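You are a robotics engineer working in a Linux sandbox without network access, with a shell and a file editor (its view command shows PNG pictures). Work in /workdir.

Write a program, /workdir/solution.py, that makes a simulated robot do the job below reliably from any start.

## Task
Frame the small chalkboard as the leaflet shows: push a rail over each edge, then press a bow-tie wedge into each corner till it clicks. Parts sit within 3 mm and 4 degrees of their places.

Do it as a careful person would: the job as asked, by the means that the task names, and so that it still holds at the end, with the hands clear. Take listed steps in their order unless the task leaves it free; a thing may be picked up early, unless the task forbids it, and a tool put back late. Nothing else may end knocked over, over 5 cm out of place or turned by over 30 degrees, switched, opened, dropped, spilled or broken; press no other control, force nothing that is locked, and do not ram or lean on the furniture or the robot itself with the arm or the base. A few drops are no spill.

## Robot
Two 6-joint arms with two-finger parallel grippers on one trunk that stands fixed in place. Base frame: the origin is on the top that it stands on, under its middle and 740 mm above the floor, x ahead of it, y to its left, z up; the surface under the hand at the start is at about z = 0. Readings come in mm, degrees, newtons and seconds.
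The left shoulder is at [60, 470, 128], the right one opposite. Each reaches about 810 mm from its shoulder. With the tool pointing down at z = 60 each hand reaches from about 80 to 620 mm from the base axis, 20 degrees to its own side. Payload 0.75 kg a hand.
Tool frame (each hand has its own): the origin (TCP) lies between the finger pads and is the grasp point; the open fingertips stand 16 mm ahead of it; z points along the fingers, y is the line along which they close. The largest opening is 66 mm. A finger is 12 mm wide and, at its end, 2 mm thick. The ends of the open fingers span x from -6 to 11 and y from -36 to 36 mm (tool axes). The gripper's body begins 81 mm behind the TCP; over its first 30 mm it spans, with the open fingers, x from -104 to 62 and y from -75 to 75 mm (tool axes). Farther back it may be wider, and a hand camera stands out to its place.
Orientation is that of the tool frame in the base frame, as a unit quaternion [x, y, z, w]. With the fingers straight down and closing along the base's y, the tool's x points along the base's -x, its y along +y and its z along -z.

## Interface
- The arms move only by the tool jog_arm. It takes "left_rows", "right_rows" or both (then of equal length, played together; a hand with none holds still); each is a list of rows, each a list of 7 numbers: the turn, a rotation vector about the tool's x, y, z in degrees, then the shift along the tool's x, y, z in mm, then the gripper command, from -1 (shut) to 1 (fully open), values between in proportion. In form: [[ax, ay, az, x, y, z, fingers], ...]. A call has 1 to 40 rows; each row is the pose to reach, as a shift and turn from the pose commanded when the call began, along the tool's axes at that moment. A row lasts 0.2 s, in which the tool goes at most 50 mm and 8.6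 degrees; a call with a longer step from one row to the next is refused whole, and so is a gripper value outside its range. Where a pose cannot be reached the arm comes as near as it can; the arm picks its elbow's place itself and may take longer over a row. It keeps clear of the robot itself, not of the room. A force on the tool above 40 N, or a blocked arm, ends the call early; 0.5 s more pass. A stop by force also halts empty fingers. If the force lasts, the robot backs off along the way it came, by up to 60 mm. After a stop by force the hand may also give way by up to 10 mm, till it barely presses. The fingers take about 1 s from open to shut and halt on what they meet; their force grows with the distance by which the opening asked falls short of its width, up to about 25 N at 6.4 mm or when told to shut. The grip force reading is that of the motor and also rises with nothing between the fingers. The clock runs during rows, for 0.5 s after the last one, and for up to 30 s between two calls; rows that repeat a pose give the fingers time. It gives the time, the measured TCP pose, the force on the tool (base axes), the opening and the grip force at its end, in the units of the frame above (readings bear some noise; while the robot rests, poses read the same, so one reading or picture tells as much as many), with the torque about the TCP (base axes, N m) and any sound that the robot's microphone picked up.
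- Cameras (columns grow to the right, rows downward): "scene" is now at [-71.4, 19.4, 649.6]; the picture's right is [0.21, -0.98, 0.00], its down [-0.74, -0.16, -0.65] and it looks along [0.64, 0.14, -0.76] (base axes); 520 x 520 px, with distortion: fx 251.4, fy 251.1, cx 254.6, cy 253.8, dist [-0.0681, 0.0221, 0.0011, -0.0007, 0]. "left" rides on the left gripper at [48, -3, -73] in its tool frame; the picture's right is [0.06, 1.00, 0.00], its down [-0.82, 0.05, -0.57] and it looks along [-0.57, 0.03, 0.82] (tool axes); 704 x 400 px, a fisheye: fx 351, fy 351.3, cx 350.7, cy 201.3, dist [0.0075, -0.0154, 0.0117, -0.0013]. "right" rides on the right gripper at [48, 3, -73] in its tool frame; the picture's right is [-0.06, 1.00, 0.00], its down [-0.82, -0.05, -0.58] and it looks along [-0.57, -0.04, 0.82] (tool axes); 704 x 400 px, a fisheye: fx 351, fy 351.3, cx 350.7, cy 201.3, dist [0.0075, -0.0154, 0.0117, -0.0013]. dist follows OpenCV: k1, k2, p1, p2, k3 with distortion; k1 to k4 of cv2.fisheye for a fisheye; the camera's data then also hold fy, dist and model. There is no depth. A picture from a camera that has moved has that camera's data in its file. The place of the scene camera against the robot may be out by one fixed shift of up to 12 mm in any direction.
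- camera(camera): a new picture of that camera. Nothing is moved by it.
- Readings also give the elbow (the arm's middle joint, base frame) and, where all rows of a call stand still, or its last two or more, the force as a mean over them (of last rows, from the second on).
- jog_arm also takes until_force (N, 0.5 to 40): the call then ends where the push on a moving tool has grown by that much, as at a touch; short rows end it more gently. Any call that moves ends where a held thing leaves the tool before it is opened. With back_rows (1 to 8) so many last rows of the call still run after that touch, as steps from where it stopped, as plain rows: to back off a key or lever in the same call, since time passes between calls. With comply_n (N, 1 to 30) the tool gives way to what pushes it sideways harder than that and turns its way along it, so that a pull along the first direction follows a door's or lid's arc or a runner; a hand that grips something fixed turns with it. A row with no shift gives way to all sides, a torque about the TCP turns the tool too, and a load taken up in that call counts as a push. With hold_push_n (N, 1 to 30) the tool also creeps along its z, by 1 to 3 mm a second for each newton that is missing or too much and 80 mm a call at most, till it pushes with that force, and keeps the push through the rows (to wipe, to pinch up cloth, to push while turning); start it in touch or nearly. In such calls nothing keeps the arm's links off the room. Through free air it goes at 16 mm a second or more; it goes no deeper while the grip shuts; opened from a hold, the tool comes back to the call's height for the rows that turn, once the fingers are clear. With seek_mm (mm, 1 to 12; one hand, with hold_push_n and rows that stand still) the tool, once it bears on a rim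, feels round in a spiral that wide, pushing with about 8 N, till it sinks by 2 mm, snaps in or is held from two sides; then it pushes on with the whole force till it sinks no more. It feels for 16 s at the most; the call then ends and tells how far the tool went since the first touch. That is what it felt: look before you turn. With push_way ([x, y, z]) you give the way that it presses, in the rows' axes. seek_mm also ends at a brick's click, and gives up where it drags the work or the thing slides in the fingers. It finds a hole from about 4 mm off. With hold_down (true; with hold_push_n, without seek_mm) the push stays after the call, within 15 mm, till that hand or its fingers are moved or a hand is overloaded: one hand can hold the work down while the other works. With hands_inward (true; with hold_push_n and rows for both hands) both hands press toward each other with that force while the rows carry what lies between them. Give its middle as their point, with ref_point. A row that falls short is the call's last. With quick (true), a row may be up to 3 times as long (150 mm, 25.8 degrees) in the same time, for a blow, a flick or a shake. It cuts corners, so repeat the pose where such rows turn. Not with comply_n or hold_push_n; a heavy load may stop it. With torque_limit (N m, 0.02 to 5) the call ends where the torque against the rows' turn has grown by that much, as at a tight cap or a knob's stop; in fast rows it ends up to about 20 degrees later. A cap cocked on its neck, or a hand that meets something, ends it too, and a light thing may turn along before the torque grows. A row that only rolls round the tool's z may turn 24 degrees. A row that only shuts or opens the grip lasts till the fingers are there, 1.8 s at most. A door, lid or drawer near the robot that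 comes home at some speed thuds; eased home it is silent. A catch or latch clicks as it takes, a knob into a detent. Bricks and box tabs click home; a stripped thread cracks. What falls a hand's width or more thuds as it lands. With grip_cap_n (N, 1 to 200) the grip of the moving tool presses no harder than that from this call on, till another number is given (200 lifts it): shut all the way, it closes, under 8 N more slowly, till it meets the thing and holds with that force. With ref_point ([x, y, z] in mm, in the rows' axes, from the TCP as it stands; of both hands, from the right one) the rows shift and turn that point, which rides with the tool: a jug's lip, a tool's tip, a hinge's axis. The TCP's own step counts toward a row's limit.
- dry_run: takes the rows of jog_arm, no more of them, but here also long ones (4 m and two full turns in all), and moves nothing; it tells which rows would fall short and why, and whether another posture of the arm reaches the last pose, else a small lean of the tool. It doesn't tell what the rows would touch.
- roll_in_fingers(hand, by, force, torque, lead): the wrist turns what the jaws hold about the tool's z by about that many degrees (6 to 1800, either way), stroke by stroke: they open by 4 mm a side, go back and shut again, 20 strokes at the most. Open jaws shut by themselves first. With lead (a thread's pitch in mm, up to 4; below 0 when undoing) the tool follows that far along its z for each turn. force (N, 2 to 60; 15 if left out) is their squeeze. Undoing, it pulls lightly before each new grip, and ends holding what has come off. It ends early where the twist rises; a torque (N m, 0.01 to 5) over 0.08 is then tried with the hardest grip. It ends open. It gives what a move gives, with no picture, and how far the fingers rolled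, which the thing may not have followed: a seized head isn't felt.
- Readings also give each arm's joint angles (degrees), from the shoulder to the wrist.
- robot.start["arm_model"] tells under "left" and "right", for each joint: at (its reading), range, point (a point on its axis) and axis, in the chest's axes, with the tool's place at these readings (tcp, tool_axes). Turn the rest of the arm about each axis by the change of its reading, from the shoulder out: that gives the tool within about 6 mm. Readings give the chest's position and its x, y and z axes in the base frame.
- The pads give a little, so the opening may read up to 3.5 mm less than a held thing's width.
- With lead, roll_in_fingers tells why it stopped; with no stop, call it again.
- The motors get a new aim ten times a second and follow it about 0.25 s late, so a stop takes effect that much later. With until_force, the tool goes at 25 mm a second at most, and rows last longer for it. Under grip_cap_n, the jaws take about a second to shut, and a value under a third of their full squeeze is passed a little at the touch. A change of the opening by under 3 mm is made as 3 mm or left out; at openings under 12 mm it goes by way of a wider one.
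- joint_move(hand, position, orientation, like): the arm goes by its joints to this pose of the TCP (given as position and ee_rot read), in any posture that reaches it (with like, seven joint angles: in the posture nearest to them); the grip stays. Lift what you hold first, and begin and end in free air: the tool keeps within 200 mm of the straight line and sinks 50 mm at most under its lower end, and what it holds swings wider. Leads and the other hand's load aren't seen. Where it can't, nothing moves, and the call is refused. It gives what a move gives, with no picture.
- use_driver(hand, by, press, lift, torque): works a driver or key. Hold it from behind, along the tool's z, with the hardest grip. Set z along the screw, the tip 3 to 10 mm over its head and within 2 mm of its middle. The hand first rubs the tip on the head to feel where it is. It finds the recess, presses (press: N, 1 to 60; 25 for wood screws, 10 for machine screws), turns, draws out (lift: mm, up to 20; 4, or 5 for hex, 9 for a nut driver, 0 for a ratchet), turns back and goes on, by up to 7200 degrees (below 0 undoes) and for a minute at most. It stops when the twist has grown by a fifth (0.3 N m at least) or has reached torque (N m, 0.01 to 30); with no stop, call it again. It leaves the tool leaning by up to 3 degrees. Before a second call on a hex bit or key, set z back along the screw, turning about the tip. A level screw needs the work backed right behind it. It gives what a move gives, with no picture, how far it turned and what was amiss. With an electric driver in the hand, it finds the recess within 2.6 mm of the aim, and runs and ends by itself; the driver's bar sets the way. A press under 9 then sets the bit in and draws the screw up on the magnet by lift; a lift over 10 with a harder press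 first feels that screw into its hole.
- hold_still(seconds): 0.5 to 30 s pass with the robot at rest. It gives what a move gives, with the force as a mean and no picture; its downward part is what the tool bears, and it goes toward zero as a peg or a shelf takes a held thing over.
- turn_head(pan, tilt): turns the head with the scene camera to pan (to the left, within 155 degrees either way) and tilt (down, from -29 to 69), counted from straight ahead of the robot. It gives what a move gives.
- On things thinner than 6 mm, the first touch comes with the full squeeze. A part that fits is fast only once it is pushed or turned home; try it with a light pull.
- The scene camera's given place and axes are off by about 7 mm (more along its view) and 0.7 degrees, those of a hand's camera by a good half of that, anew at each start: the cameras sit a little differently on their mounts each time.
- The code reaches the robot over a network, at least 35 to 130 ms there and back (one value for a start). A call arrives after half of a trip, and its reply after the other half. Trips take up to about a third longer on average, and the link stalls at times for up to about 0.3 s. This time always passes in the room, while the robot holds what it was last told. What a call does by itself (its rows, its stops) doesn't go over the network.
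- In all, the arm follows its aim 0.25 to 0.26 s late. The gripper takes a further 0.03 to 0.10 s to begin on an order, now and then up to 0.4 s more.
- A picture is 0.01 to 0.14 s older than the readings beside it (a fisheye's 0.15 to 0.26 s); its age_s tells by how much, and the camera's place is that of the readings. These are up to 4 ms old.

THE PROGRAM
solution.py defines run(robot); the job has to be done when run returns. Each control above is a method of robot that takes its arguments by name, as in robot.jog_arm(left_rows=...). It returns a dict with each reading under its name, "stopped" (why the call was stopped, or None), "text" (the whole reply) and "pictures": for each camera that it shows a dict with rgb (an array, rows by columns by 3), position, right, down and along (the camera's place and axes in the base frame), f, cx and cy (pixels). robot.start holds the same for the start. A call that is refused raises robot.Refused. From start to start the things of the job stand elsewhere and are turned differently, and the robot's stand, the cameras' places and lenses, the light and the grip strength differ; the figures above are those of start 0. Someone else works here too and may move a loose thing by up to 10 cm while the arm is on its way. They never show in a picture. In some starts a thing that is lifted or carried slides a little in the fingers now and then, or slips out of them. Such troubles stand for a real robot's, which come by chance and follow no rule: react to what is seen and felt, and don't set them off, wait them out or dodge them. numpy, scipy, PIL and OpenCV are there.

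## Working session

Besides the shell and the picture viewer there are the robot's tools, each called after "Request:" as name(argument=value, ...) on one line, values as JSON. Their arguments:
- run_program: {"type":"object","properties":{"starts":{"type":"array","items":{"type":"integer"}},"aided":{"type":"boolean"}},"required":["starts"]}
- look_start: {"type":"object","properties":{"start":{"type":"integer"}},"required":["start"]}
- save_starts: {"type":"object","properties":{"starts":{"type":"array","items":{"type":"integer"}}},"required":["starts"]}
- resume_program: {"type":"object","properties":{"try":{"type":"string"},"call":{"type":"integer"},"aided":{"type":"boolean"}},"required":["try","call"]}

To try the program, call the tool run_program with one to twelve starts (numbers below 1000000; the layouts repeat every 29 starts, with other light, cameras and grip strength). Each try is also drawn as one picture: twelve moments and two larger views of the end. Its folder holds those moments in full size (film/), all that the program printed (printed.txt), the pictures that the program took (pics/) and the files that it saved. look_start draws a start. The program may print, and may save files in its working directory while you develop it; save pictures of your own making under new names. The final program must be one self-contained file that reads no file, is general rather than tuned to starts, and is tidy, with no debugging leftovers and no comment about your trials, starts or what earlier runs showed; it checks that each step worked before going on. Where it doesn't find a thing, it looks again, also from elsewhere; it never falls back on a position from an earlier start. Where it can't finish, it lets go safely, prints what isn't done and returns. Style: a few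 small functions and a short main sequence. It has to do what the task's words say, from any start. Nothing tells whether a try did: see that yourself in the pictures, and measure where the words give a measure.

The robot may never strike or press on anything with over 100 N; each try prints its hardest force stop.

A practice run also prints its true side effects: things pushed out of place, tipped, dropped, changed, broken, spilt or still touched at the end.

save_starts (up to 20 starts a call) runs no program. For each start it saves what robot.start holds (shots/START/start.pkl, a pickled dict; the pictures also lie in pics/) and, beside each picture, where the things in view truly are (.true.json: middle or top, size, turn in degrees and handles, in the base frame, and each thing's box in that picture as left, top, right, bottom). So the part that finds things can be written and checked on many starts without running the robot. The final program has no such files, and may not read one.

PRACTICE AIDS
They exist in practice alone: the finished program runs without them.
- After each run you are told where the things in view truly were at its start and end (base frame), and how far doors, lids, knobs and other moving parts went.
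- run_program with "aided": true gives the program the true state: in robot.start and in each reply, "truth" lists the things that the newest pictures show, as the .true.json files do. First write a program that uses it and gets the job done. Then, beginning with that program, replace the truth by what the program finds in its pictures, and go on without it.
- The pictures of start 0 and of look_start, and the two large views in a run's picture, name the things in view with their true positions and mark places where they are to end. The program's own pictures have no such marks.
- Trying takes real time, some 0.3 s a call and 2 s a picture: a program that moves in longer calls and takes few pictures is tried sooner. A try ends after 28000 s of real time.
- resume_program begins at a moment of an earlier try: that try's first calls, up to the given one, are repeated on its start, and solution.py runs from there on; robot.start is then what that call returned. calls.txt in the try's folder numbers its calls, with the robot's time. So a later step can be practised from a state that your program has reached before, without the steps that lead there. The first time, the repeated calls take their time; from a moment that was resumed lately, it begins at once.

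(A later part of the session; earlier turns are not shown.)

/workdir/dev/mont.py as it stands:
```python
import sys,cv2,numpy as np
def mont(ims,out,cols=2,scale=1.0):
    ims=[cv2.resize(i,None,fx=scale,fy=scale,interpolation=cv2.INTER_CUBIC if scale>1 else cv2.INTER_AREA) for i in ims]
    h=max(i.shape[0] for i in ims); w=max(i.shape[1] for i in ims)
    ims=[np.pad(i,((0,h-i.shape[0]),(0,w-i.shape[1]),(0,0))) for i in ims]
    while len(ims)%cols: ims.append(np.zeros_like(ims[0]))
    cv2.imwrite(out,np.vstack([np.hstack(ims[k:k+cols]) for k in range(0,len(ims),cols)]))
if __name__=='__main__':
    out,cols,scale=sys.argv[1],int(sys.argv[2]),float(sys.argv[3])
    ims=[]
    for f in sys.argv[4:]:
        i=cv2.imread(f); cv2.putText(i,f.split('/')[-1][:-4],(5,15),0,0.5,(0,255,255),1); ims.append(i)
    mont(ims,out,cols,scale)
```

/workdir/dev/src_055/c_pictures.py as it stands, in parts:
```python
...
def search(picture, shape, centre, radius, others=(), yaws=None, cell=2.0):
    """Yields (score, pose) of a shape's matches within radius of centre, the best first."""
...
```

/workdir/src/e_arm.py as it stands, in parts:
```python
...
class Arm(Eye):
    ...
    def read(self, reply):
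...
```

Request:
run_program(starts=[44,43,45,50,55,57,56,33,37,40])

```text
start 44: the program ran to its end; ended at 1178 s after 680 calls; force stops 0; side effects: none; picture: runs/058_start44/film.png
truly, at the start (base frame, mm): grooved frame rail middle [292.0, 434.0, 11.0], turned 0.0 degrees; grooved frame rail middle [133.0, 138.0, 11.0], turned 79.0 degrees; grooved frame rail middle [185.0, -77.0, 11.0], turned -27.0 degrees; grooved frame rail middle [276.0, 352.0, 11.0], turned 170.0 degrees; bow-tie wedge middle [367.0, 559.0, 7.0], turned 114.0 degrees; bow-tie wedge middle [197.0, 512.0, 7.0], turned -101.0 degrees; bow-tie wedge middle [460.0, -121.0, 7.0], turned 63.0 degrees; bow-tie wedge middle [374.0, 22.0, 7.0], turned 145.0 degrees; small lettered chalkboard middle [310.0, 175.0, 8.0], turned -90.0 degrees; frame leaflet middle [542.0, 194.0, 133.0], turned -92.0 degrees; pumpkin rib middle [315.0, -299.0, 67.0], turned 90.0 degrees; pumpkin rib middle [250.0, -299.0, 67.0], turned 90.0 degrees; pumpkin rib middle [380.0, -299.0, 67.0], turned 90.0 degrees
truly, at the end (base frame, mm): grooved frame rail middle [310.0, 267.0, 11.0], turned -179.0 degrees; grooved frame rail middle [219.0, 174.0, 11.0], turned -89.0 degrees; grooved frame rail middle [313.0, 83.0, 11.0], turned 1.0 degrees; grooved frame rail middle [404.0, 177.0, 11.0], turned 91.0 degrees; bow-tie wedge middle [403.0, 87.0, 20.0], turned -179.0 degrees; bow-tie wedge middle [223.0, 84.0, 20.0], turned 91.0 degrees; bow-tie wedge middle [220.0, 264.0, 20.0], turned -179.0 degrees; bow-tie wedge middle [400.0, 267.0, 20.0], turned -89.0 degrees; pumpkin rib middle [250.0, -299.0, 67.0], turned 90.0 degrees; pumpkin rib middle [315.0, -299.0, 67.0], turned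 90.0 degrees; pumpkin rib middle [380.0, -299.0, 67.0], turned 90.0 degrees; slotted oak stand middle [315.0, -485.0, 64.0], turned -90.0 degrees; lantern roof middle [235.0, 722.0, 34.0], turned -88.0 degrees; pumpkin leaflet middle [569.0, -485.0, 133.0], turned -90.0 degrees; small lettered chalkboard middle [312.0, 176.0, 8.0], turned -89.0 degrees; grooved corner post middle [260.0, 850.0, 70.0], turned 0.0 degrees
The chalkboard is framed.
cpu 32.463709841 calls 680 pics 93

start 43: the program ran to its end; ended at 1013 s after 587 calls; force stops 0; side effects: none; picture: runs/058_start43/film.png
truly, at the start (base frame, mm): grooved frame rail middle [300.0, 372.0, 11.0], turned -176.0 degrees; grooved frame rail middle [373.0, -46.0, 11.0], turned 2.0 degrees; grooved frame rail middle [284.0, -119.0, 11.0], turned -2.0 degrees; grooved frame rail middle [298.0, 282.0, 11.0], turned 177.0 degrees; bow-tie wedge middle [468.0, 353.0, 7.0], turned 3.0 degrees; bow-tie wedge middle [191.0, 451.0, 7.0], turned -97.0 degrees; bow-tie wedge middle [507.0, -139.0, 7.0], turned 157.0 degrees; bow-tie wedge middle [361.0, -235.0, 7.0], turned 22.0 degrees; small lettered chalkboard middle [360.0, 125.0, 8.0], turned -90.0 degrees; frame leaflet middle [602.0, 119.0, 133.0], turned -89.0 degrees; pumpkin rib middle [365.0, -349.0, 67.0], turned 90.0 degrees; pumpkin rib middle [300.0, -349.0, 67.0], turned 90.0 degrees; pumpkin rib middle [430.0, -349.0, 67.0], turned 90.0 degrees; lantern roof middle [285.0, 672.0, 34.0], turned -88.0 degrees
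truly, at the end (base frame, mm): grooved frame rail middle [361.0, 219.0, 11.0], turned 180.0 degrees; grooved frame rail middle [361.0, 35.0, 11.0], turned 0.0 degrees; grooved frame rail middle [269.0, 127.0, 11.0], turned -90.0 degrees; grooved frame rail middle [453.0, 127.0, 11.0], turned 90.0 degrees; bow-tie wedge middle [271.0, 37.0, 20.0], turned -90.0 degrees; bow-tie wedge middle [451.0, 37.0, 20.0], turned -1.0 degrees; bow-tie wedge middle [451.0, 217.0, 20.0], turned -90.0 degrees; bow-tie wedge middle [271.0, 217.0, 20.0], turned 180.0 degrees; pumpkin rib middle [300.0, -349.0, 67.0], turned 90.0 degrees; pumpkin rib middle [365.0, -349.0, 67.0], turned 90.0 degrees; pumpkin rib middle [430.0, -349.0, 67.0], turned 90.0 degrees; slotted oak stand middle [365.0, -535.0, 64.0], turned -90.0 degrees; lantern roof middle [285.0, 672.0, 34.0], turned -88.0 degrees; carrying ring middle [150.0, 730.0, 24.0], turned -60.0 degrees; grooved corner post middle [310.0, 800.0, 70.0], turned 0.0 degrees; grooved corner post middle [380.0, 800.0, 70.0], turned 90.0 degrees
The chalkboard is framed.
cpu 32.143519947 calls 587 pics 87

start 45: the program crashed; ended at 150 s after 69 calls; force stops 0; side effects: none; picture: runs/058_start45/film.png
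truly, at the start (base frame, mm): grooved frame rail middle [360.0, 380.0, 11.0], turned 180.0 degrees; grooved frame rail middle [323.0, -18.0, 11.0], turned 174.0 degrees; grooved frame rail middle [381.0, -121.0, 11.0], turned -10.0 degrees; grooved frame rail middle [380.0, 288.0, 11.0], turned -21.0 degrees; bow-tie wedge middle [203.0, 447.0, 7.0], turned 95.0 degrees; bow-tie wedge middle [424.0, 476.0, 7.0], turned -82.0 degrees; bow-tie wedge middle [296.0, -222.0, 7.0], turned -122.0 degrees; bow-tie wedge middle [566.0, -127.0, 7.0], turned -173.0 degrees; small lettered chalkboard middle [360.0, 125.0, 8.0], turned -90.0 degrees; frame leaflet middle [611.0, 119.0, 133.0], turned -89.0 degrees; pumpkin rib middle [300.0, -349.0, 67.0], turned 90.0 degrees; pumpkin rib middle [365.0, -349.0, 67.0], turned 90.0 degrees; pumpkin rib middle [430.0, -349.0, 67.0], turned 90.0 degrees
truly, at the end (base frame, mm): grooved frame rail middle [360.0, 380.0, 11.0], turned 180.0 degrees; grooved frame rail middle [325.0, -13.0, 11.0], turned 173.0 degrees; grooved frame rail middle [381.0, -121.0, 11.0], turned -10.0 degrees; grooved frame rail middle [380.0, 288.0, 11.0], turned -21.0 degrees; bow-tie wedge middle [203.0, 447.0, 7.0], turned 95.0 degrees; bow-tie wedge middle [424.0, 476.0, 7.0], turned -82.0 degrees; bow-tie wedge middle [296.0, -222.0, 7.0], turned -122.0 degrees; bow-tie wedge middle [566.0, -127.0, 7.0], turned -173.0 degrees; small lettered chalkboard middle [360.0, 125.0, 8.0], turned -90.0 degrees; pumpkin rib middle [300.0, -349.0, 67.0], turned 90.0 degrees; pumpkin rib middle [365.0, -349.0, 67.0], turned 90.0 degrees; pumpkin rib middle [430.0, -349.0, 67.0], turned 90.0 degrees; frame leaflet middle [611.0, 119.0, 133.0], turned -89.0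 degrees; slotted oak stand middle [365.0, -535.0, 64.0], turned -90.0 degrees; pumpkin leaflet middle [619.0, -535.0, 133.0], turned -90.0 degrees
cpu 8.861614577 calls 69 pics 14
Traceback (most recent call last):
  File "solution.py", line 1735, in run
    try: (globals().get('main') or _run)(Spy(robot))
         ~~~~~~~~~~~~~~~~~~~~~~~~~~~~~~~^^^^^^^^^^^^
  File "solution.py", line 1578, in run
    attempt(world, *steps[0][1:])
    ~~~~~~~^^^^^^^^^^^^^^^^^^^^^^
  File "solution.py", line 1728, in attempt
    return _attempt(world,step,*a)
  File "solution.py", line 1562, in attempt
    recover(world)
    ~~~~~~~^^^^^^^
  File "solution.py", line 1618, in g
    try: r=f(*a,**k)
           ~^^^^^^^^
  File "solution.py", line 1350, in recover
    lay_flat(arm, part, axes, origin)
    ~~~~~~~~^^^^^^^^^^^^^^^^^^^^^^^^^
  File "solution.py", line 1618, in g
    try: r=f(*a,**k)
           ~^^^^^^^^
  File "solution.py", line 1314, in lay_flat
    for cost, put in puts(arm, part, axes.T @ (p - origin), axes.T @ R, spots)]
                     ~~~~^^^^^^^^^^^^^^^^^^^^^^^^^^^^^^^^^^^^^^^^^^^^^^^^^^^^^
  File "solution.py", line 1299, in puts
    tilt = max((tilt for tilt in tilts if (tilt @ M)[2, 2] < -0.82), key=lambda tilt: tilt[2, 2])
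ValueError: max() iterable argument is empty

start 50: the program ran to its end; ended at 1053 s after 625 calls; force stops 0; side effects: none; picture: runs/058_start50/film.png
truly, at the start (base frame, mm): grooved frame rail middle [322.0, 368.0, 11.0], turned 33.0 degrees; grooved frame rail middle [339.0, -78.0, 11.0], turned 1.0 degrees; grooved frame rail middle [310.0, -130.0, 11.0], turned 0.0 degrees; grooved frame rail middle [345.0, -9.0, 11.0], turned -171.0 degrees; bow-tie wedge middle [154.0, 371.0, 7.0], turned 44.0 degrees; bow-tie wedge middle [349.0, 482.0, 7.0], turned -174.0 degrees; bow-tie wedge middle [253.0, -214.0, 7.0], turned 136.0 degrees; bow-tie wedge middle [317.0, -273.0, 7.0], turned -124.0 degrees; pumpkin rib middle [380.0, -349.0, 67.0], turned 90.0 degrees; pumpkin rib middle [315.0, -349.0, 67.0], turned 90.0 degrees; slotted oak stand middle [315.0, -535.0, 64.0], turned -90.0 degrees; pumpkin leaflet middle [569.0, -535.0, 133.0], turned -90.0 degrees; pumpkin rib middle [250.0, -349.0, 67.0], turned 90.0 degrees; small lettered chalkboard middle [310.0, 125.0, 8.0], turned -90.0 degrees; frame leaflet middle [569.0, 125.0, 133.0], turned -90.0 degrees
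truly, at the end (base frame, mm): grooved frame rail middle [310.0, 218.0, 11.0], turned 180.0 degrees; grooved frame rail middle [403.0, 126.0, 11.0], turned 90.0 degrees; grooved frame rail middle [219.0, 126.0, 11.0], turned -90.0 degrees; grooved frame rail middle [311.0, 34.0, 11.0], turned 0.0 degrees; bow-tie wedge middle [401.0, 36.0, 20.0], turned 179.0 degrees; bow-tie wedge middle [221.0, 36.0, 20.0], turned 90.0 degrees; bow-tie wedge middle [401.0, 216.0, 20.0], turned -90.0 degrees; bow-tie wedge middle [220.0, 216.0, 20.0], turned 0.0 degrees; pumpkin rib middle [250.0, -349.0, 67.0], turned 90.0 degrees; pumpkin rib middle [315.0, -349.0, 67.0], turned 90.0 degrees; pumpkin rib middle [380.0, -349.0, 67.0], turned 90.0 degrees; slotted oak stand middle [315.0, -535.0, 64.0], turned -90.0 degrees; lantern roof middle [235.0, 672.0, 34.0], turned -88.0 degrees; grooved corner post middle [260.0, 800.0, 70.0], turned 0.0 degrees; grooved corner post middle [330.0, 800.0, 70.0], turned 90.0 degrees; carrying ring middle [100.0, 730.0, 24.0], turned -60.0 degrees
The chalkboard is framed.
cpu 32.870939114 calls 625 pics 94

start 55: the program ran to its end; ended at 1354 s after 717 calls; force stops 0; side effects: none; picture: runs/058_start55/film.png
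truly, at the start (base frame, mm): grooved frame rail middle [333.0, 382.0, 11.0], turned 171.0 degrees; grooved frame rail middle [350.0, -71.0, 11.0], turned -2.0 degrees; grooved frame rail middle [307.0, -173.0, 11.0], turned 9.0 degrees; grooved frame rail middle [312.0, 264.0, 11.0], turned -177.0 degrees; bow-tie wedge middle [183.0, 436.0, 7.0], turned -75.0 degrees; bow-tie wedge middle [504.0, 498.0, 7.0], turned 134.0 degrees; bow-tie wedge middle [329.0, -10.0, 7.0], turned 177.0 degrees; bow-tie wedge middle [462.0, -1.0, 7.0], turned -164.0 degrees; small lettered chalkboard middle [360.0, 125.0, 8.0], turned -90.0 degrees; frame leaflet middle [609.0, 88.0, 133.0], turned -88.0 degrees; lantern roof middle [285.0, 672.0, 34.0], turned -88.0 degrees; pumpkin rib middle [300.0, -349.0, 67.0], turned 90.0 degrees; mug middle [635.0, 685.0, 48.0], turned 60.0 degrees; pumpkin rib middle [365.0, -349.0, 67.0], turned 90.0 degrees; pumpkin rib middle [430.0, -349.0, 67.0], turned 90.0 degrees; grooved corner post middle [380.0, 800.0, 70.0], turned 90.0 degrees
truly, at the end (base frame, mm): grooved frame rail middle [358.0, 219.0, 11.0], turned 180.0 degrees; grooved frame rail middle [451.0, 126.0, 11.0], turned 90.0 degrees; grooved frame rail middle [360.0, 34.0, 11.0], turned 0.0 degrees; grooved frame rail middle [267.0, 127.0, 11.0], turned -90.0 degrees; bow-tie wedge middle [269.0, 37.0, 20.0], turned 90.0 degrees; bow-tie wedge middle [450.0, 36.0, 20.0], turned 0.0 degrees; bow-tie wedge middle [268.0, 217.0, 20.0], turned 0.0 degrees; bow-tie wedge middle [449.0, 216.0, 20.0], turned -90.0 degrees; pumpkin rib middle [300.0, -349.0, 67.0], turned 90.0 degrees; pumpkin rib middle [365.0, -349.0, 67.0], turned 90.0 degrees; pumpkin rib middle [430.0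, -349.0, 67.0], turned 90.0 degrees; slotted oak stand middle [365.0, -535.0, 64.0], turned -90.0 degrees; lantern roof middle [285.0, 672.0, 34.0], turned -88.0 degrees; carrying ring middle [150.0, 730.0, 24.0], turned -60.0 degrees; grooved corner post middle [310.0, 800.0, 70.0], turned 0.0 degrees; grooved corner post middle [380.0, 800.0, 70.0], turned 90.0 degrees
The chalkboard is framed.
cpu 31.61088015 calls 717 pics 88

start 57: the program ran to its end; ended at 1241 s after 695 calls; force stops 0; side effects: none; picture: runs/058_start57/film.png
truly, at the start (base frame, mm): grooved frame rail middle [324.0, 372.0, 11.0], turned 180.0 degrees; grooved frame rail middle [353.0, -67.0, 11.0], turned 3.0 degrees; grooved frame rail middle [290.0, -166.0, 11.0], turned -2.0 degrees; grooved frame rail middle [370.0, 310.0, 11.0], turned -179.0 degrees; bow-tie wedge middle [244.0, 170.0, 7.0], turned 179.0 degrees; bow-tie wedge middle [186.0, 456.0, 7.0], turned -105.0 degrees; bow-tie wedge middle [392.0, -5.0, 7.0], turned 53.0 degrees; bow-tie wedge middle [436.0, -209.0, 7.0], turned -169.0 degrees; small lettered chalkboard middle [360.0, 125.0, 8.0], turned -90.0 degrees; frame leaflet middle [600.0, 180.0, 133.0], turned -89.0 degrees; pumpkin rib middle [300.0, -349.0, 67.0], turned 90.0 degrees; pumpkin rib middle [365.0, -349.0, 67.0], turned 90.0 degrees; pumpkin rib middle [430.0, -349.0, 67.0], turned 90.0 degrees
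truly, at the end (base frame, mm): grooved frame rail middle [362.0, 218.0, 11.0], turned 179.0 degrees; grooved frame rail middle [360.0, 34.0, 11.0], turned -1.0 degrees; grooved frame rail middle [269.0, 127.0, 11.0], turned -91.0 degrees; grooved frame rail middle [453.0, 124.0, 11.0], turned 90.0 degrees; bow-tie wedge middle [452.0, 214.0, 20.0], turned -91.0 degrees; bow-tie wedge middle [270.0, 37.0, 20.0], turned 89.0 degrees; bow-tie wedge middle [450.0, 35.0, 20.0], turned 179.0 degrees; bow-tie wedge middle [272.0, 217.0, 20.0], turned 179.0 degrees; pumpkin rib middle [300.0, -349.0, 67.0], turned 90.0 degrees; pumpkin rib middle [365.0, -349.0, 67.0], turned 90.0 degrees; pumpkin rib middle [430.0, -349.0, 67.0], turned 90.0 degrees; slotted oak stand middle [365.0, -535.0, 64.0], turned -90.0 degrees; lantern roof middle [285.0, 672.0, 34.0], turned -88.0 degrees; carrying ring middle [150.0, 730.0, 24.0], turned -60.0 degrees; grooved corner post middle [310.0, 800.0, 70.0], turned 0.0 degrees; grooved corner post middle [380.0, 800.0, 70.0], turned 90.0 degrees
The chalkboard is framed.
cpu 38.383233477 calls 695 pics 101

start 56: the program ran to its end; ended at 2614 s after 1409 calls; force stops 0; side effects: none; picture: runs/058_start56/film.png
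truly, at the start (base frame, mm): grooved frame rail middle [313.0, 454.0, 11.0], turned 170.0 degrees; grooved frame rail middle [225.0, -17.0, 11.0], turned 10.0 degrees; grooved frame rail middle [425.0, -160.0, 11.0], turned 4.0 degrees; grooved frame rail middle [370.0, 354.0, 11.0], turned -173.0 degrees; bow-tie wedge middle [395.0, 529.0, 7.0], turned -3.0 degrees; bow-tie wedge middle [349.0, 272.0, 7.0], turned -153.0 degrees; bow-tie wedge middle [568.0, -222.0, 7.0], turned 13.0 degrees; bow-tie wedge middle [405.0, -45.0, 7.0], turned 141.0 degrees; small lettered chalkboard middle [360.0, 125.0, 8.0], turned -90.0 degrees; frame leaflet middle [616.0, 110.0, 133.0], turned -91.0 degrees; pumpkin rib middle [300.0, -349.0, 67.0], turned 90.0 degrees; pumpkin rib middle [365.0, -349.0, 67.0], turned 90.0 degrees; pumpkin rib middle [430.0, -349.0, 67.0], turned 90.0 degrees; lantern roof middle [285.0, 672.0, 34.0], turned -88.0 degrees
truly, at the end (base frame, mm): grooved frame rail middle [370.0, 218.0, 11.0], turned 179.0 degrees; grooved frame rail middle [276.0, 128.0, 11.0], turned -91.0 degrees; grooved frame rail middle [365.0, 34.0, 11.0], turned -1.0 degrees; grooved frame rail middle [460.0, 125.0, 11.0], turned 89.0 degrees; bow-tie wedge middle [276.0, 38.0, 20.0], turned -91.0 degrees; bow-tie wedge middle [455.0, 35.0, 20.0], turned -1.0 degrees; bow-tie wedge middle [279.0, 218.0, 20.0], turned 179.0 degrees; bow-tie wedge middle [460.0, 215.0, 20.0], turned -91.0 degrees; pumpkin rib middle [300.0, -349.0, 67.0], turned 90.0 degrees; pumpkin rib middle [365.0, -349.0, 67.0], turned 90.0 degrees; pumpkin rib middle [430.0, -349.0, 67.0], turned 90.0 degrees; slotted oak stand middle [365.0, -535.0, 64.0], turned -90.0 degrees; lantern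 roof middle [285.0, 672.0, 34.0], turned -88.0 degrees; carrying ring middle [150.0, 730.0, 24.0], turned -60.0 degrees; grooved corner post middle [310.0, 800.0, 70.0], turned 0.0 degrees; grooved corner post middle [380.0, 800.0, 70.0], turned 90.0 degrees
The chalkboard is framed.
cpu 66.135194253 calls 1409 pics 181

start 33: the program ran to its end; ended at 717 s after 319 calls; force stops 0; side effects: none; picture: runs/058_start33/film.png
truly, at the start (base frame, mm): grooved frame rail middle [431.0, 413.0, 11.0], turned 163.0 degrees; grooved frame rail middle [362.0, -36.0, 11.0], turned -9.0 degrees; grooved frame rail middle [372.0, -115.0, 11.0], turned -5.0 degrees; grooved frame rail middle [346.0, 277.0, 11.0], turned -164.0 degrees; bow-tie wedge middle [278.0, 420.0, 7.0], turned 173.0 degrees; bow-tie wedge middle [336.0, 510.0, 7.0], turned 1.0 degrees; bow-tie wedge middle [399.0, -222.0, 7.0], turned 59.0 degrees; bow-tie wedge middle [174.0, -145.0, 7.0], turned 5.0 degrees; small lettered chalkboard middle [360.0, 125.0, 8.0], turned -90.0 degrees; frame leaflet middle [600.0, 25.0, 133.0], turned -89.0 degrees; pumpkin rib middle [300.0, -349.0, 67.0], turned 90.0 degrees; pumpkin rib middle [365.0, -349.0, 67.0], turned 90.0 degrees; pumpkin rib middle [430.0, -349.0, 67.0], turned 90.0 degrees
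truly, at the end (base frame, mm): grooved frame rail middle [431.0, 413.0, 11.0], turned 163.0 degrees; grooved frame rail middle [361.0, 33.0, 11.0], turned 0.0 degrees; grooved frame rail middle [345.0, -182.0, 11.0], turned 2.0 degrees; grooved frame rail middle [269.0, 125.0, 11.0], turned -90.0 degrees; bow-tie wedge middle [278.0, 420.0, 7.0], turned 173.0 degrees; bow-tie wedge middle [336.0, 510.0, 7.0], turned 1.0 degrees; bow-tie wedge middle [399.0, -222.0, 7.0], turned 59.0 degrees; bow-tie wedge middle [172.0, -147.0, 7.0], turned 1.0 degrees; pumpkin rib middle [300.0, -349.0, 67.0], turned 90.0 degrees; pumpkin rib middle [365.0, -349.0, 67.0], turned 90.0 degrees; pumpkin rib middle [430.0, -349.0, 67.0], turned 90.0 degrees; slotted oak stand middle [365.0, -535.0, 64.0], turned -90.0 degrees; lantern roof middle [285.0, 672.0, 34.0], turned -88.0 degrees; carrying ring middle [150.0, 730.0, 24.0], turned -60.0 degrees; grooved corner post middle [310.0, 800.0, 70.0], turned 0.0 degrees; grooved corner post middle [380.0, 800.0, 70.0], turned 90.0 degrees
Gave up: a part is not where it was. Not done: push on rail 3, push on rail 4, press in wedge 1, press in wedge 2, press in wedge 3, press in wedge 4
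cpu 52.577352045 calls 319 pics 58

start 37: the program ran to its end; ended at 1335 s after 715 calls; force stops 0; side effects: none; picture: runs/058_start37/film.png
truly, at the start (base frame, mm): grooved frame rail middle [437.0, 385.0, 11.0], turned -180.0 degrees; grooved frame rail middle [343.0, -78.0, 11.0], turned 2.0 degrees; grooved frame rail middle [296.0, -190.0, 11.0], turned 29.0 degrees; grooved frame rail middle [367.0, 329.0, 11.0], turned -179.0 degrees; bow-tie wedge middle [222.0, 124.0, 7.0], turned 5.0 degrees; bow-tie wedge middle [458.0, 264.0, 7.0], turned 75.0 degrees; bow-tie wedge middle [486.0, -216.0, 7.0], turned -161.0 degrees; bow-tie wedge middle [163.0, 49.0, 7.0], turned 40.0 degrees; small lettered chalkboard middle [360.0, 125.0, 8.0], turned -90.0 degrees; pumpkin rib middle [300.0, -349.0, 67.0], turned 90.0 degrees; pumpkin rib middle [365.0, -349.0, 67.0], turned 90.0 degrees; frame leaflet middle [611.0, 131.0, 133.0], turned -91.0 degrees; pumpkin rib middle [430.0, -349.0, 67.0], turned 90.0 degrees
truly, at the end (base frame, mm): grooved frame rail middle [363.0, 217.0, 11.0], turned 179.0 degrees; grooved frame rail middle [361.0, 33.0, 11.0], turned -1.0 degrees; grooved frame rail middle [270.0, 126.0, 11.0], turned -91.0 degrees; grooved frame rail middle [454.0, 124.0, 11.0], turned 89.0 degrees; bow-tie wedge middle [453.0, 214.0, 20.0], turned 89.0 degrees; bow-tie wedge middle [451.0, 34.0, 20.0], turned -1.0 degrees; bow-tie wedge middle [273.0, 217.0, 20.0], turned 0.0 degrees; bow-tie wedge middle [271.0, 36.0, 20.0], turned -91.0 degrees; pumpkin rib middle [300.0, -349.0, 67.0], turned 90.0 degrees; pumpkin rib middle [365.0, -349.0, 67.0], turned 90.0 degrees; pumpkin rib middle [430.0, -349.0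, 67.0], turned 90.0 degrees; slotted oak stand middle [365.0, -535.0, 64.0], turned -90.0 degrees; lantern roof middle [285.0, 672.0, 34.0], turned -88.0 degrees; carrying ring middle [150.0, 730.0, 24.0], turned -60.0 degrees; grooved corner post middle [310.0, 800.0, 70.0], turned 0.0 degrees; grooved corner post middle [380.0, 800.0, 70.0], turned 90.0 degrees
The chalkboard is framed.
cpu 32.151113653 calls 715 pics 89

start 40: the program ran to its end; ended at 1197 s after 633 calls; force stops 0; side effects: none; picture: runs/058_start40/film.png
truly, at the start (base frame, mm): grooved frame rail middle [280.0, 339.0, 11.0], turned -173.0 degrees; grooved frame rail middle [303.0, -33.0, 11.0], turned 163.0 degrees; grooved frame rail middle [359.0, -126.0, 11.0], turned -1.0 degrees; grooved frame rail middle [267.0, 268.0, 11.0], turned 1.0 degrees; bow-tie wedge middle [293.0, 425.0, 7.0], turned -18.0 degrees; bow-tie wedge middle [221.0, 422.0, 7.0], turned -142.0 degrees; bow-tie wedge middle [134.0, -201.0, 7.0], turned 55.0 degrees; bow-tie wedge middle [420.0, -200.0, 7.0], turned -12.0 degrees; pumpkin rib middle [365.0, -349.0, 67.0], turned 90.0 degrees; pumpkin rib middle [430.0, -349.0, 67.0], turned 90.0 degrees; slotted oak stand middle [365.0, -535.0, 64.0], turned -90.0 degrees; pumpkin rib middle [300.0, -349.0, 67.0], turned 90.0 degrees; pumpkin leaflet middle [619.0, -535.0, 133.0], turned -90.0 degrees; small lettered chalkboard middle [360.0, 125.0, 8.0], turned -90.0 degrees; frame leaflet middle [594.0, 114.0, 133.0], turned -87.0 degrees; lantern roof middle [285.0, 672.0, 34.0], turned -88.0 degrees
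truly, at the end (base frame, mm): grooved frame rail middle [359.0, 220.0, 11.0], turned -180.0 degrees; grooved frame rail middle [267.0, 128.0, 11.0], turned -90.0 degrees; grooved frame rail middle [360.0, 36.0, 11.0], turned 0.0 degrees; grooved frame rail middle [451.0, 128.0, 11.0], turned 90.0 degrees; bow-tie wedge middle [270.0, 38.0, 20.0], turned -90.0 degrees; bow-tie wedge middle [450.0, 38.0, 20.0], turned 0.0 degrees; bow-tie wedge middle [269.0, 218.0, 20.0], turned -180.0 degrees; bow-tie wedge middle [449.0, 218.0, 20.0], turned 90.0 degrees; pumpkin rib middle [300.0, -349.0, 67.0], turned 90.0 degrees; pumpkin rib middle [365.0, -349.0, 67.0], turned 90.0 degrees; pumpkin rib middle [430.0, -349.0, 67.0], turned 90.0 degrees; slotted oak stand middle [365.0, -535.0, 64.0], turned -90.0 degrees; lantern roof middle [285.0, 672.0, 34.0], turned -88.0 degrees; carrying ring middle [150.0, 730.0, 24.0], turned -60.0 degrees; grooved corner post middle [310.0, 800.0, 70.0], turned 0.0 degrees; grooved corner post middle [380.0, 800.0, 70.0], turned 90.0 degrees
The chalkboard is framed.
cpu 39.582406078 calls 633 pics 92
```

```bash
cd /workdir; cut -c1-260 runs/058_start45/trace.txt | sed -n '10,80p'
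```

```text
 24  fit_rail  270
 24    lay_rail  270
 24      survey 
 27        board 0.67 [-3.  0.] 0.5
 27       -> B[352.89 128.08  -0.47] R[318. -16. 174.] R[ 372. -118.  351.] R[375. 293. 339.] R[354. 386. 180.] W[ 288. -220.   96.] W[ 561. -124.   60.] W[195. 452. 132.] W[420. 482. 132.] 3.3s
 27      fetch  R[318. -16. 174.] ([246.89 128.95 269.53]) 0 (left right)
 27        easiest <21> R[318. -16. 174.] 0 14
 29         -> (left [ 4.   0.  22.9]y0l0s0 [246.89 128.95 269.53]) 0.0s
 31        look left R[318. -16. 174.]
 32          measure True [0.92 0.95] R[317.39 -16.42 172.78] jit 0.29 0.08
 32         -> True 0.1s
 32        grasp left [313.42 -15.91  22.9 ] y173l0s0 36 3
 33          . move True z 42.9 miss [ 0.76  0.65 -0.67] [0.36 0.01 0.02] F [-1.2  2.6 -0.5]
 34          . move True z 22.9 miss [1.14 0.15 0.04] [ 0.11 -0.18  0.  ] F [ 1.3 -3.3  2.4]
 37          # stopped in row 7 (left hand): the held thing left the tool; the commanded pose is now the measured one []
 37        !! fetch Trouble('a part slipped out of the fingers')
 37      !! lay_rail Trouble('a part slipped out of the fingers')
 37    !! fit_rail Trouble('a part slipped out of the fingers')
 37  let_go right
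 37  let_go left
 39  recover 
 39    locate left R[317.99 -16.5  173.21]
 43      measure True [0.97 0.94] B[355.78 127.09  -0.45] jit 0.04 0.02
 46      measure True [0.84 0.78] B[355.87 126.82  -0.5 ] jit 0.04 0.03
 49      measure True [0.98 0.97] B[355.8  127.09  -0.52] jit 0.06 0.04
 49     -> ([[-0.99, -0.07, 0.1], [0.12, -0.47, 0.87], [-0.01, 0.88, 0.48]], array([319.14, -25.66,   3.19])) 1.4s
 49    lay_flat left R[317.58 -16.82 173.37] y-7l1s61 [319.14 -25.66   3.19]
 53      grasp left [308.15 -19.97  18.06] y157l-28s-29 22
 54        . move True z 38.1 miss [-1.03 -1.22 -0.1 ] [-0.41 -0.17 -0.23] F [-0.7 -0.6  0. ]
 55        . move True z 18.1 miss [ 0.07 -1.34 11.23] [-0.49 -0.56 -0.16] F [-2.4  1.9  9.5]
 56        . move True z 18.1 miss [ 0.16 -1.54 11.04] [-0.58 -0.72  0.02] F [-2.9 -1.5 12.7]
 57        . move True z 18.1 miss [ 0.34 -1.69 10.88] [-0.46 -1.06 -0.15] F [-3.9  4.5 11.9]
 57        !! grasp Trouble('the fingers met something beside a part')
 57      !! lay_flat Trouble('the fingers met something beside a part')
 57    !! recover Trouble('the fingers met something beside a part')
 57  let_go right
 57  let_go left
 59  recover 
 59    locate left R[317.58 -16.82 173.37]
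 63      measure True [1.   0.97] B[356.19 127.19  -0.46] jit 0.01 0.00
 66      measure True [0.89 0.85] B[356.16 126.72  -0.46] jit 0.10 0.06
 69      measure True [0.98 0.94] B[355.9  126.85  -0.49] jit 0.09 0.05
 69     -> ([[-0.99, -0.1, 0.07], [0.11, -0.48, 0.87], [-0.05, 0.87, 0.49]], array([320.83, -20.3 ,   2.89])) 1.4s
 69    lay_flat left R[317.51 -16.87 173.42] y-6l3s60 [320.83 -20.3    2.89]
 69      !! lay_flat ValueError('max() iterable argument is empty')
 69    !! recover ValueError('max() iterable argument is empty')
```

```bash
cd /workdir; grep -v "\. move True\|measure True" runs/058_start33/trace.txt | cut -c1-240 | sed -n '55,150p'
```

```text
 94        easiest <16> R[363.26 -22.51  -5.78] 0 14
 96         -> (left [-6.53  0.   22.8 ]y180l-10s0 [369.27  26.1    0.9 ]) 0.0s
 98        look left R[363.26 -22.51  -5.78]
 99         -> True 0.1s
 99        grasp left [357.64 -21.1   22.8 ] y174l-10s0 36 3
105        load [0.86 0.84] [ 0.33 -0.07  0.57 -0.04 -0.51 -0.06] w 35.7
105      carry left [369.27  26.1    0.9 ] 0
107        load [0.85 0.82] [ 0.01 -0.26  0.07 -0.06 -0.05 -0.22] w 35.7
107      set_down left [363.25  26.09  23.21] y-179l-10s-0
109        release left
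111      look left R[368.88  24.69   1.14]
112       -> True 0.1s
112    steer  R[368.89  24.59   1.08] 0 
115      look left R[368.89  24.59   1.08]
116       -> True 0.1s
116      grasp left [364.86  24.44  30.4 ] y-179l0s0 36
134      . nudge [0.62 1.37 0.32] got [ 0.55  0.61 -0.07] 0.34 lead [-0.44  0.66  0.23] F [ 3.3 -4.9  2.4]
138      look left R[369.09  40.83   0.86]
139       -> True 0.1s
139  SNAP 139
139  fit_rail  90
139    lay_rail  90
139      survey 
142        board 0.62 [ 9. 12.] -0.9
142       -> B[367.77 133.51   0.88] R[275.57 132.21 -89.24] R[369.29  40.66   0.83] R[ 384. -109.  354.] R[438. 425. 165.] W[ 180. -142.   48.] W[339. 524.  48.] W[279. 431.  48.] W[ 411. -220.  108.] 3.2s
142      fetch  R[ 384. -109.  354.] ([473.76 135.13  90.88]) 0 (left right)
142        easiest <14> R[ 384. -109.  354.] 0 14
142         -> None 0.0s
142        detours  R[ 384. -109.  354.] ([473.76 135.13  90.88]) 0
142         -> <14> 0.0s
142        easiest <28> R[ 384. -109.  354.] 0 150
142          calibrate right
155         -> (right [ 4.   0.  22.9]y0l0s0 [198 -44 135]) 1.0s
157        look right R[ 384. -109.  354.]
158         -> True 0.1s
158        grasp right [ 384.55 -109.01   22.9 ] y-5l0s0 36 3
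164        load [0.85 0.8 ] [-0.21  0.08  0.25 -0.01 -0.2  -0.06] w 35.7
164        carry right [198 -44 135] 0
166          load [0.87 0.75] [-0.01  0.07  0.21  0.03 -0.13 -0.06] w 35.7
166        set_down right [195.49 -41.37  22.59] y135l-0s0
169          release right
171        look right R[199.   -43.61 135.05]
172         -> True 0.2s
172        easiest <24> R[199.85 -43.11 135.19] 0 14
175         -> (left [-4.   0.  22.9]y180l0s0 [473.76 135.13  90.88]) 0.0s
177        look left R[199.85 -43.11 135.19]
178         -> True 0.2s
178        grasp left [202.25 -45.23  22.9 ] y-45l0s0 36 3
185        load [0.89 0.78] [ 0.32 -0.07  0.7  -0.04 -0.18  0.02] w 35.7
185      carry left [473.76 135.13  90.88] 0
186          # stopped in row 7 (left hand): the held thing left the tool; the commanded pose is now the measured one []
186        !! carry Trouble('a part slipped out of the fingers')
186      !! lay_rail Trouble('a part slipped out of the fingers')
186    !! fit_rail Trouble('a part slipped out of the fingers')
186  let_go right
186  let_go left
188  recover 
188    locate left R[279.14   9.16 122.51]
198     -> ([[0.63, -0.78, 0.03], [-0.78, -0.63, 0.02], [0.0, -0.03, -1.0]], array([244.54, -15.62,  19.94])) 1.4s
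198    lay_flat left R[279.29   9.02 122.47] y129l-0s-2 [244.54 -15.62  19.94]
202      grasp left [237.28  -6.63  19.88] y128l-32s-2 36
209      set_down left [202.93 -76.   117.97] y-0l33s-0
211        release left
214    locate right R[ 199.11  -76.19 -179.45]
225     -> ([[-1.0, 0.03, 0.01], [-0.03, -1.0, 0.08], [0.02, 0.08, 1.0]], array([ 292.97, -129.3 ,    1.91])) 1.4s
225  fit_rail  90
225    lay_rail  90
225      survey 
228        board 0.62 [9. 0.] -0.6
228       -> B[367.19 143.54   0.61] R[275.22 130.21 -89.59] R[368.06  39.11   0.93] R[ 293.11 -128.45 -178.16] R[438. 425. 165.] W[279. 431.  48.] W[339. 524.  48.] W[ 411. -220.  108.] W[ 177. -151.   48.] 3.0s
228      fetch  R[ 293.11 -128.45 -178.16] ([473.18 144.67  90.61]) 0 (left right)
228        easiest <14> R[ 293.11 -128.45 -178.16] 0 14
228         -> None 0.0s
228        detours  R[ 293.11 -128.45 -178.16] ([473.18 144.67  90.61]) 0
228         -> <14> 0.0s
228        easiest <28> R[ 293.11 -128.45 -178.16] 0 150
230         -> (right [ 4.   0.  22.9]y0l0s0 [198 -44 135]) 0.0s
232        look right R[ 293.11 -128.45 -178.16]
233          measure False [0.61 0.  ] R[ 293.11 -128.45 -178.16] jit 0.30 0.14
233          !! look Trouble('a part is not where it was')
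233        !! fetch Trouble('a part is not where it was')
233      !! lay_rail Trouble('a part is not where it was')
233    !! fit_rail Trouble('a part is not where it was')
233  let_go right
235  let_go left
235  fit_rail  90
235    lay_rail  90
235      survey 
237        board 0.62 [9. 0.] -0.6
237       -> B[367.19 143.54   0.61] R[275.22 130.21 -89.59] R[368.06  39.11   0.93] R[438. 425. 165.] R[ 360. -184.  183.] W[ 177. -151.   48.] W[279. 431.  48.] W[339. 524.  48.] W[ 411. -220.  108.] 2.9s
237      fetch  R[ 360. -184.  183.] ([473.18 144.67  90.61]) 0 (left right)
237        easiest <14> R[ 360. -184.  183.] 0 14
237         -> None 0.0s
237        detours  R[ 360. -184.  183.] ([473.18 144.67  90.61]) 0
237         -> <14> 0.0s
237        easiest <28> R[ 360. -184.  183.] 0 150
```

```bash
cd /workdir; grep -v "\. move True\|measure True\|easiest\|detours\|let_go\|!! fetch\|!! lay_rail\|!! fit_rail" runs/058_start33/trace.txt | cut -c1-200 | sed -n '/^237/,$p' | head -70; cd dev; python v.py 058_start45/ 2>&1 | head -5; sed -n 1,40p v.py
```

```text
237        board 0.62 [9. 0.] -0.6
237       -> B[367.19 143.54   0.61] R[275.22 130.21 -89.59] R[368.06  39.11   0.93] R[438. 425. 165.] R[ 360. -184.  183.] W[ 177. -151.   48.] W[279. 431.  48.] W[339. 524.  48.] W[ 411. -220.  108.
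237      fetch  R[ 360. -184.  183.] ([473.18 144.67  90.61]) 0 (left right)
237         -> None 0.0s
237         -> <14> 0.0s
239         -> (right [ 4.   0.  22.9]y0l0s0 [198 -44 135]) 0.0s
242        look right R[ 360. -184.  183.]
243          measure False [0.22 0.  ] R[ 360. -184.  183.] jit 0.02 0.01
243          measure False [0.68 0.2 ] R[ 349.5 -176.5  183. ] jit 0.18 0.03
243          measure False [0.68 0.2 ] R[ 359.49 -175.98  183.  ] jit 0.19 0.03
243          measure False [0.61 0.08] R[ 339.51 -177.02  183.  ] jit 0.18 0.03
243          !! look Trouble('a part is not where it was')
245  fit_rail  90
245    lay_rail  90
245      survey 
247        board 0.62 [9. 0.] -0.6
247       -> B[367.19 143.54   0.61] R[275.22 130.21 -89.59] R[368.06  39.11   0.93] R[438. 425. 165.] R[ 360. -184.  183.] W[ 177. -151.   48.] W[279. 431.  48.] W[339. 524.  48.] W[ 411. -220.  108.
247      fetch  R[ 360. -184.  183.] ([473.18 144.67  90.61]) 0 (left right)
247         -> None 0.0s
247         -> <14> 0.0s
249         -> (right [ 4.   0.  22.9]y0l0s0 [198 -44 135]) 0.0s
252        look right R[ 360. -184.  183.]
253          measure False [0.21 0.  ] R[ 360. -184.  183.] jit 0.03 0.01
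253          measure False [0.68 0.2 ] R[ 351.  -176.5  183. ] jit 0.18 0.02
253          measure False [0.68 0.2 ] R[ 360.99 -175.98  183.  ] jit 0.19 0.03
253          measure False [0.59 0.07] R[ 341.01 -177.02  183.  ] jit 0.18 0.03
253          !! look Trouble('a part is not where it was')
255  recover 
255    locate right R[ 360. -184.  183.]
266      measure False [0.25 0.  ] B[367.3  143.55   0.55] jit 0.04 0.02
266     -> ([[-1.0, 0.04, -0.01], [-0.04, -0.99, 0.16], [-0.0, 0.16, 0.99]], array([ 353.79, -177.48,    2.46])) 1.4s
266  fit_rail  90
266    lay_rail  90
266      survey 
269        board 0.62 [9. 0.] -0.6
269       -> B[367.3  143.55   0.55] R[275.49 130.77 -89.64] R[368.93  39.54   0.87] R[438. 425. 165.] R[ 360. -184.  183.] W[ 177. -151.   48.] W[279. 431.  48.] W[339. 524.  48.] W[ 411. -220.  108.
269      fetch  R[ 360. -184.  183.] ([473.29 144.57  90.55]) 0 (left right)
269         -> None 0.0s
269         -> <14> 0.0s
271         -> (right [ 4.   0.  22.9]y0l0s0 [198 -44 135]) 0.0s
274        look right R[ 360. -184.  183.]
275          measure False [0.23 0.  ] R[ 360. -184.  183.] jit 0.04 0.02
275          measure False [0.67 0.19] R[ 351.  -176.5  183. ] jit 0.15 0.01
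275          measure False [0.68 0.19] R[ 360.99 -175.98  183.  ] jit 0.16 0.01
275          measure False [0.59 0.07] R[ 341.01 -177.02  183.  ] jit 0.16 0.02
275          !! look Trouble('a part is not where it was')
277  fit_rail  90
277    lay_rail  90
277      survey 
279        board 0.62 [9. 0.] -0.6
279       -> B[367.3  143.55   0.55] R[275.49 130.77 -89.64] R[368.93  39.54   0.87] R[438. 425. 165.] R[ 360. -184.  183.] W[ 177. -151.   48.] W[279. 431.  48.] W[339. 524.  48.] W[ 411. -220.  108.
279      fetch  R[ 360. -184.  183.] ([473.29 144.57  90.55]) 0 (left right)
279         -> None 0.0s
279         -> <14> 0.0s
281         -> (right [ 4.   0.  22.9]y0l0s0 [198 -44 135]) 0.0s
284        look right R[ 360. -184.  183.]
285          measure False [0.22 0.  ] R[ 360. -184.  183.] jit 0.06 0.03
285          measure False [0.68 0.2 ] R[ 351.  -176.5  183. ] jit 0.13 0.00
285          measure False [0.68 0.2 ] R[ 360.99 -175.98  183.  ] jit 0.13 0.01
285          measure False [0.6 0.1] R[ 341.01 -177.02  183.  ] jit 0.13 0.01
285          !! look Trouble('a part is not where it was')
287  recover 
287    locate right R[ 360. -184.  183.]
298      measure False [0.25 0.  ] B[367.31 143.53   0.6 ] jit 0.06 0.04
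298     -> ([[-1.0, 0.04, 0.01], [-0.04, -0.99, -0.17], [0.0, -0.17, 0.99]], array([ 355.22, -174.21,    2.24])) 1.5s
298  fit_rail  90
298    lay_rail  90
298      survey 
301        board 0.62 [9. 0.] -0.6
301       -> B[367.31 143.53   0.6 ] R[275.76 130.73 -89.64] R[368.88  39.56   0.8 ] R[438. 425. 165.] R[ 360. -184.  183.] W[ 177. -151.   48.] W[339. 524.  48.] W[279. 431.  48.] W[ 414. -229.   96.
Traceback (most recent call last):
  File "/workdir/dev/v.py", line 6, in <module>
    for l in getlog(sys.argv[1]):
             ~~~~~~^^^^^^^^^^^^^
  File "/workdir/dev/lib.py", line 29, in getlog
"""v.py run calls... [sc=1] [base=map] [crop=x0,y0,x1,y1] [cols=2] [before]"""
from lib import *
import mont
opt=dict(a.split('=') for a in sys.argv if '=' in a); calls=[int(a) for a in sys.argv[2:] if a.isdigit()]
ims=[]; sc=float(opt.get('sc',1))
for l in getlog(sys.argv[1]):
    if l['call'] in calls:
        W,A,P=restore(l,'before' not in sys.argv)
        for base in opt.get('base','').split(','):
            im=overlay(P,[] if 'raw' in sys.argv else seen(A,W.parts,W.jit),sc,base=base or None)
            if 'crop' in opt:
                x0,y0,x1,y1=[int(int(v)*sc) for v in opt['crop'].split(',')]; im=im[y0:y1,x0:x1].copy()
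            cv2.putText(im,f"{l['call']} {l['tag']}",(5,15),0,.5,(0,255,255),1); ims.append(im)
mont.mont(ims,'/workdir/dev/m1.png',int(opt.get('cols',2)))
```

View /workdir/runs/058_start33/film.png

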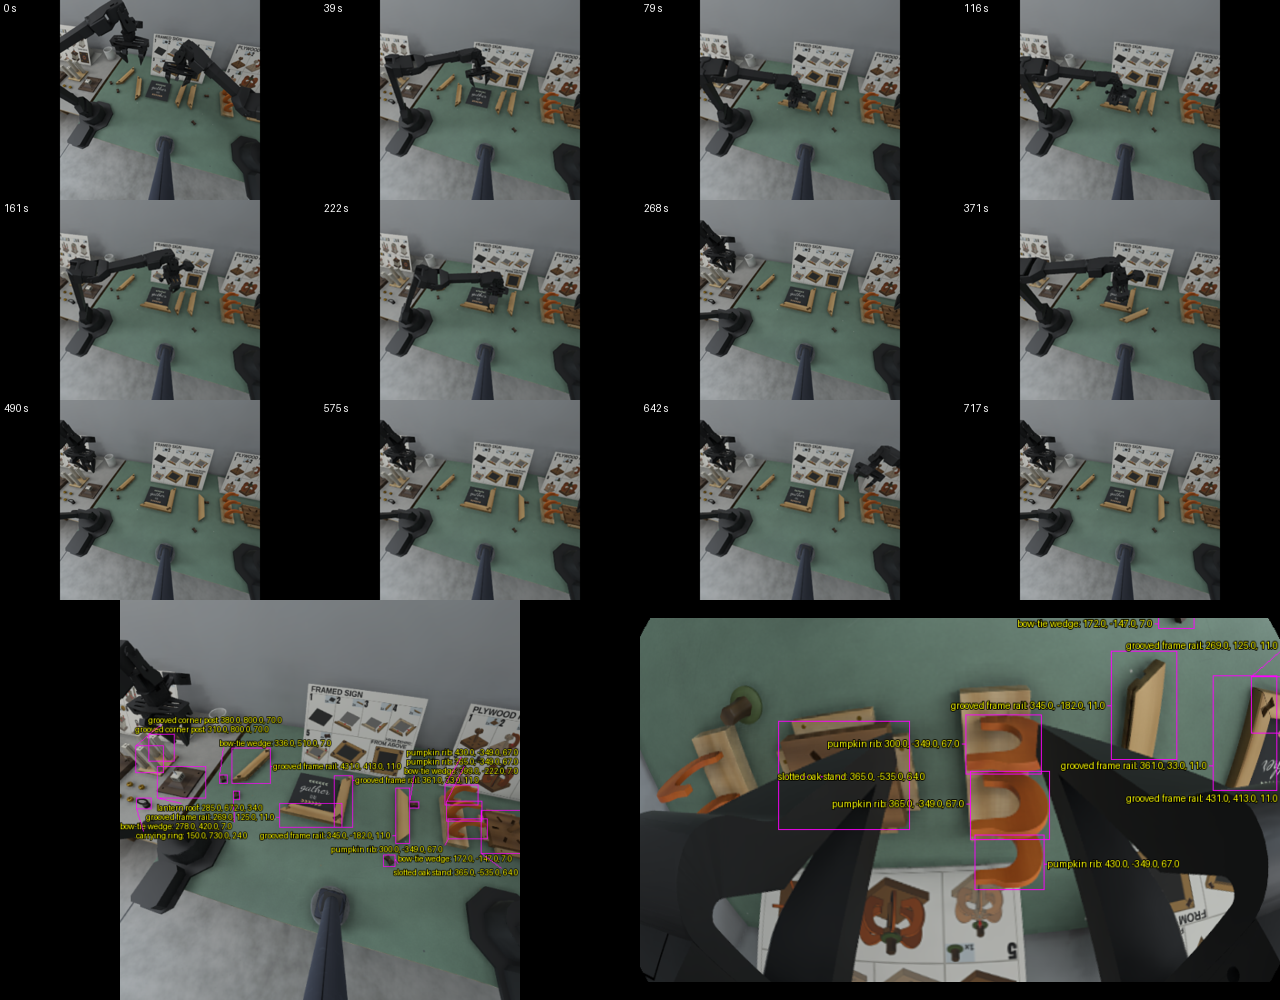

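```bash
cd /workdir; python - <<'E'
import glob,re
n=0
for f in sorted(glob.glob('runs/0[3-9]*_start*/trace.txt')):
    L=open(f).read().split('\n'); out=[]
    whole=any('calibrate left' in l for l in L[:12])
    n+=whole
    for i,l in enumerate(L):
        if 'left the tool' in l:
            w=[re.search(r'!! (\w+)',x).group(1) for x in L[i:i+2] if '!!' in x][:1]
            loc=[(j,x) for j,x in enumerate(L[i:i+14]) if ' locate ' in x]
            r=[x for x in L[i:i+22] if '-> ([[' in x or '-> None' in x or '-> False' in x][:1]
            m=r and re.search(r'\], \[([^\]]*)\]\], array\(\[([^\]]*)\]',r[0])
            out.append(f"{l.split()[0]}:{w[0] if w else ''}:{loc and loc[0][1].split()[3][0]} zrow({m.group(1) if m else r}) z{m.group(2).split(',')[-1] if m else ''}")
    if out: print(f.split('/')[1],'W' if whole else 'r',*out,sep='\n     ')
print(n)
E
```

```text
030_start0
     r
     413::[] zrow([]) z
032_start0
     r
     584::[] zrow([]) z
038_start5
     W
     185:carry:R zrow(-0.0, 0.1, 0.99) z  -0.65
     515:carry:W zrow(['519     -> None 0.0s']) z
039_start0
     W
     203:fetch:R zrow(-0.02, -0.08, 1.0) z  -2.52
     287:sink:W zrow(-0.17, 0.58, 0.8) z  21.09
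     816:lay_flat:W zrow(-0.02, -0.35, 0.94) z  16.89
048_start26
     W
     37:fetch:R zrow(0.0, 0.03, 1.0) z  -0.52
055_start27
     W
     305:carry:W zrow(-0.0, -0.09, 1.0) z  21.97
     510::W zrow(-0.01, -0.47, 0.88) z  21.62
058_start33
     W
     78:fetch:R zrow(0.01, -0.07, 1.0) z  -2.2 
     186:carry:R zrow(0.0, -0.03, -1.0) z  19.94
058_start40
     W
     173:fetch:R zrow(0.0, 0.18, 0.98) z   1.28
058_start45
     W
     37:fetch:R zrow(-0.01, 0.88, 0.48) z   3.19
058_start56
     W
     466:set_down:W zrow(0.11, 0.12, 0.99) z  -1.98
     502:sink:W zrow(-0.15, -0.71, 0.69) z  20.56
058_start57
     W
     573:carry:W zrow(0.0, 0.04, 1.0) z  -1.12
50
```

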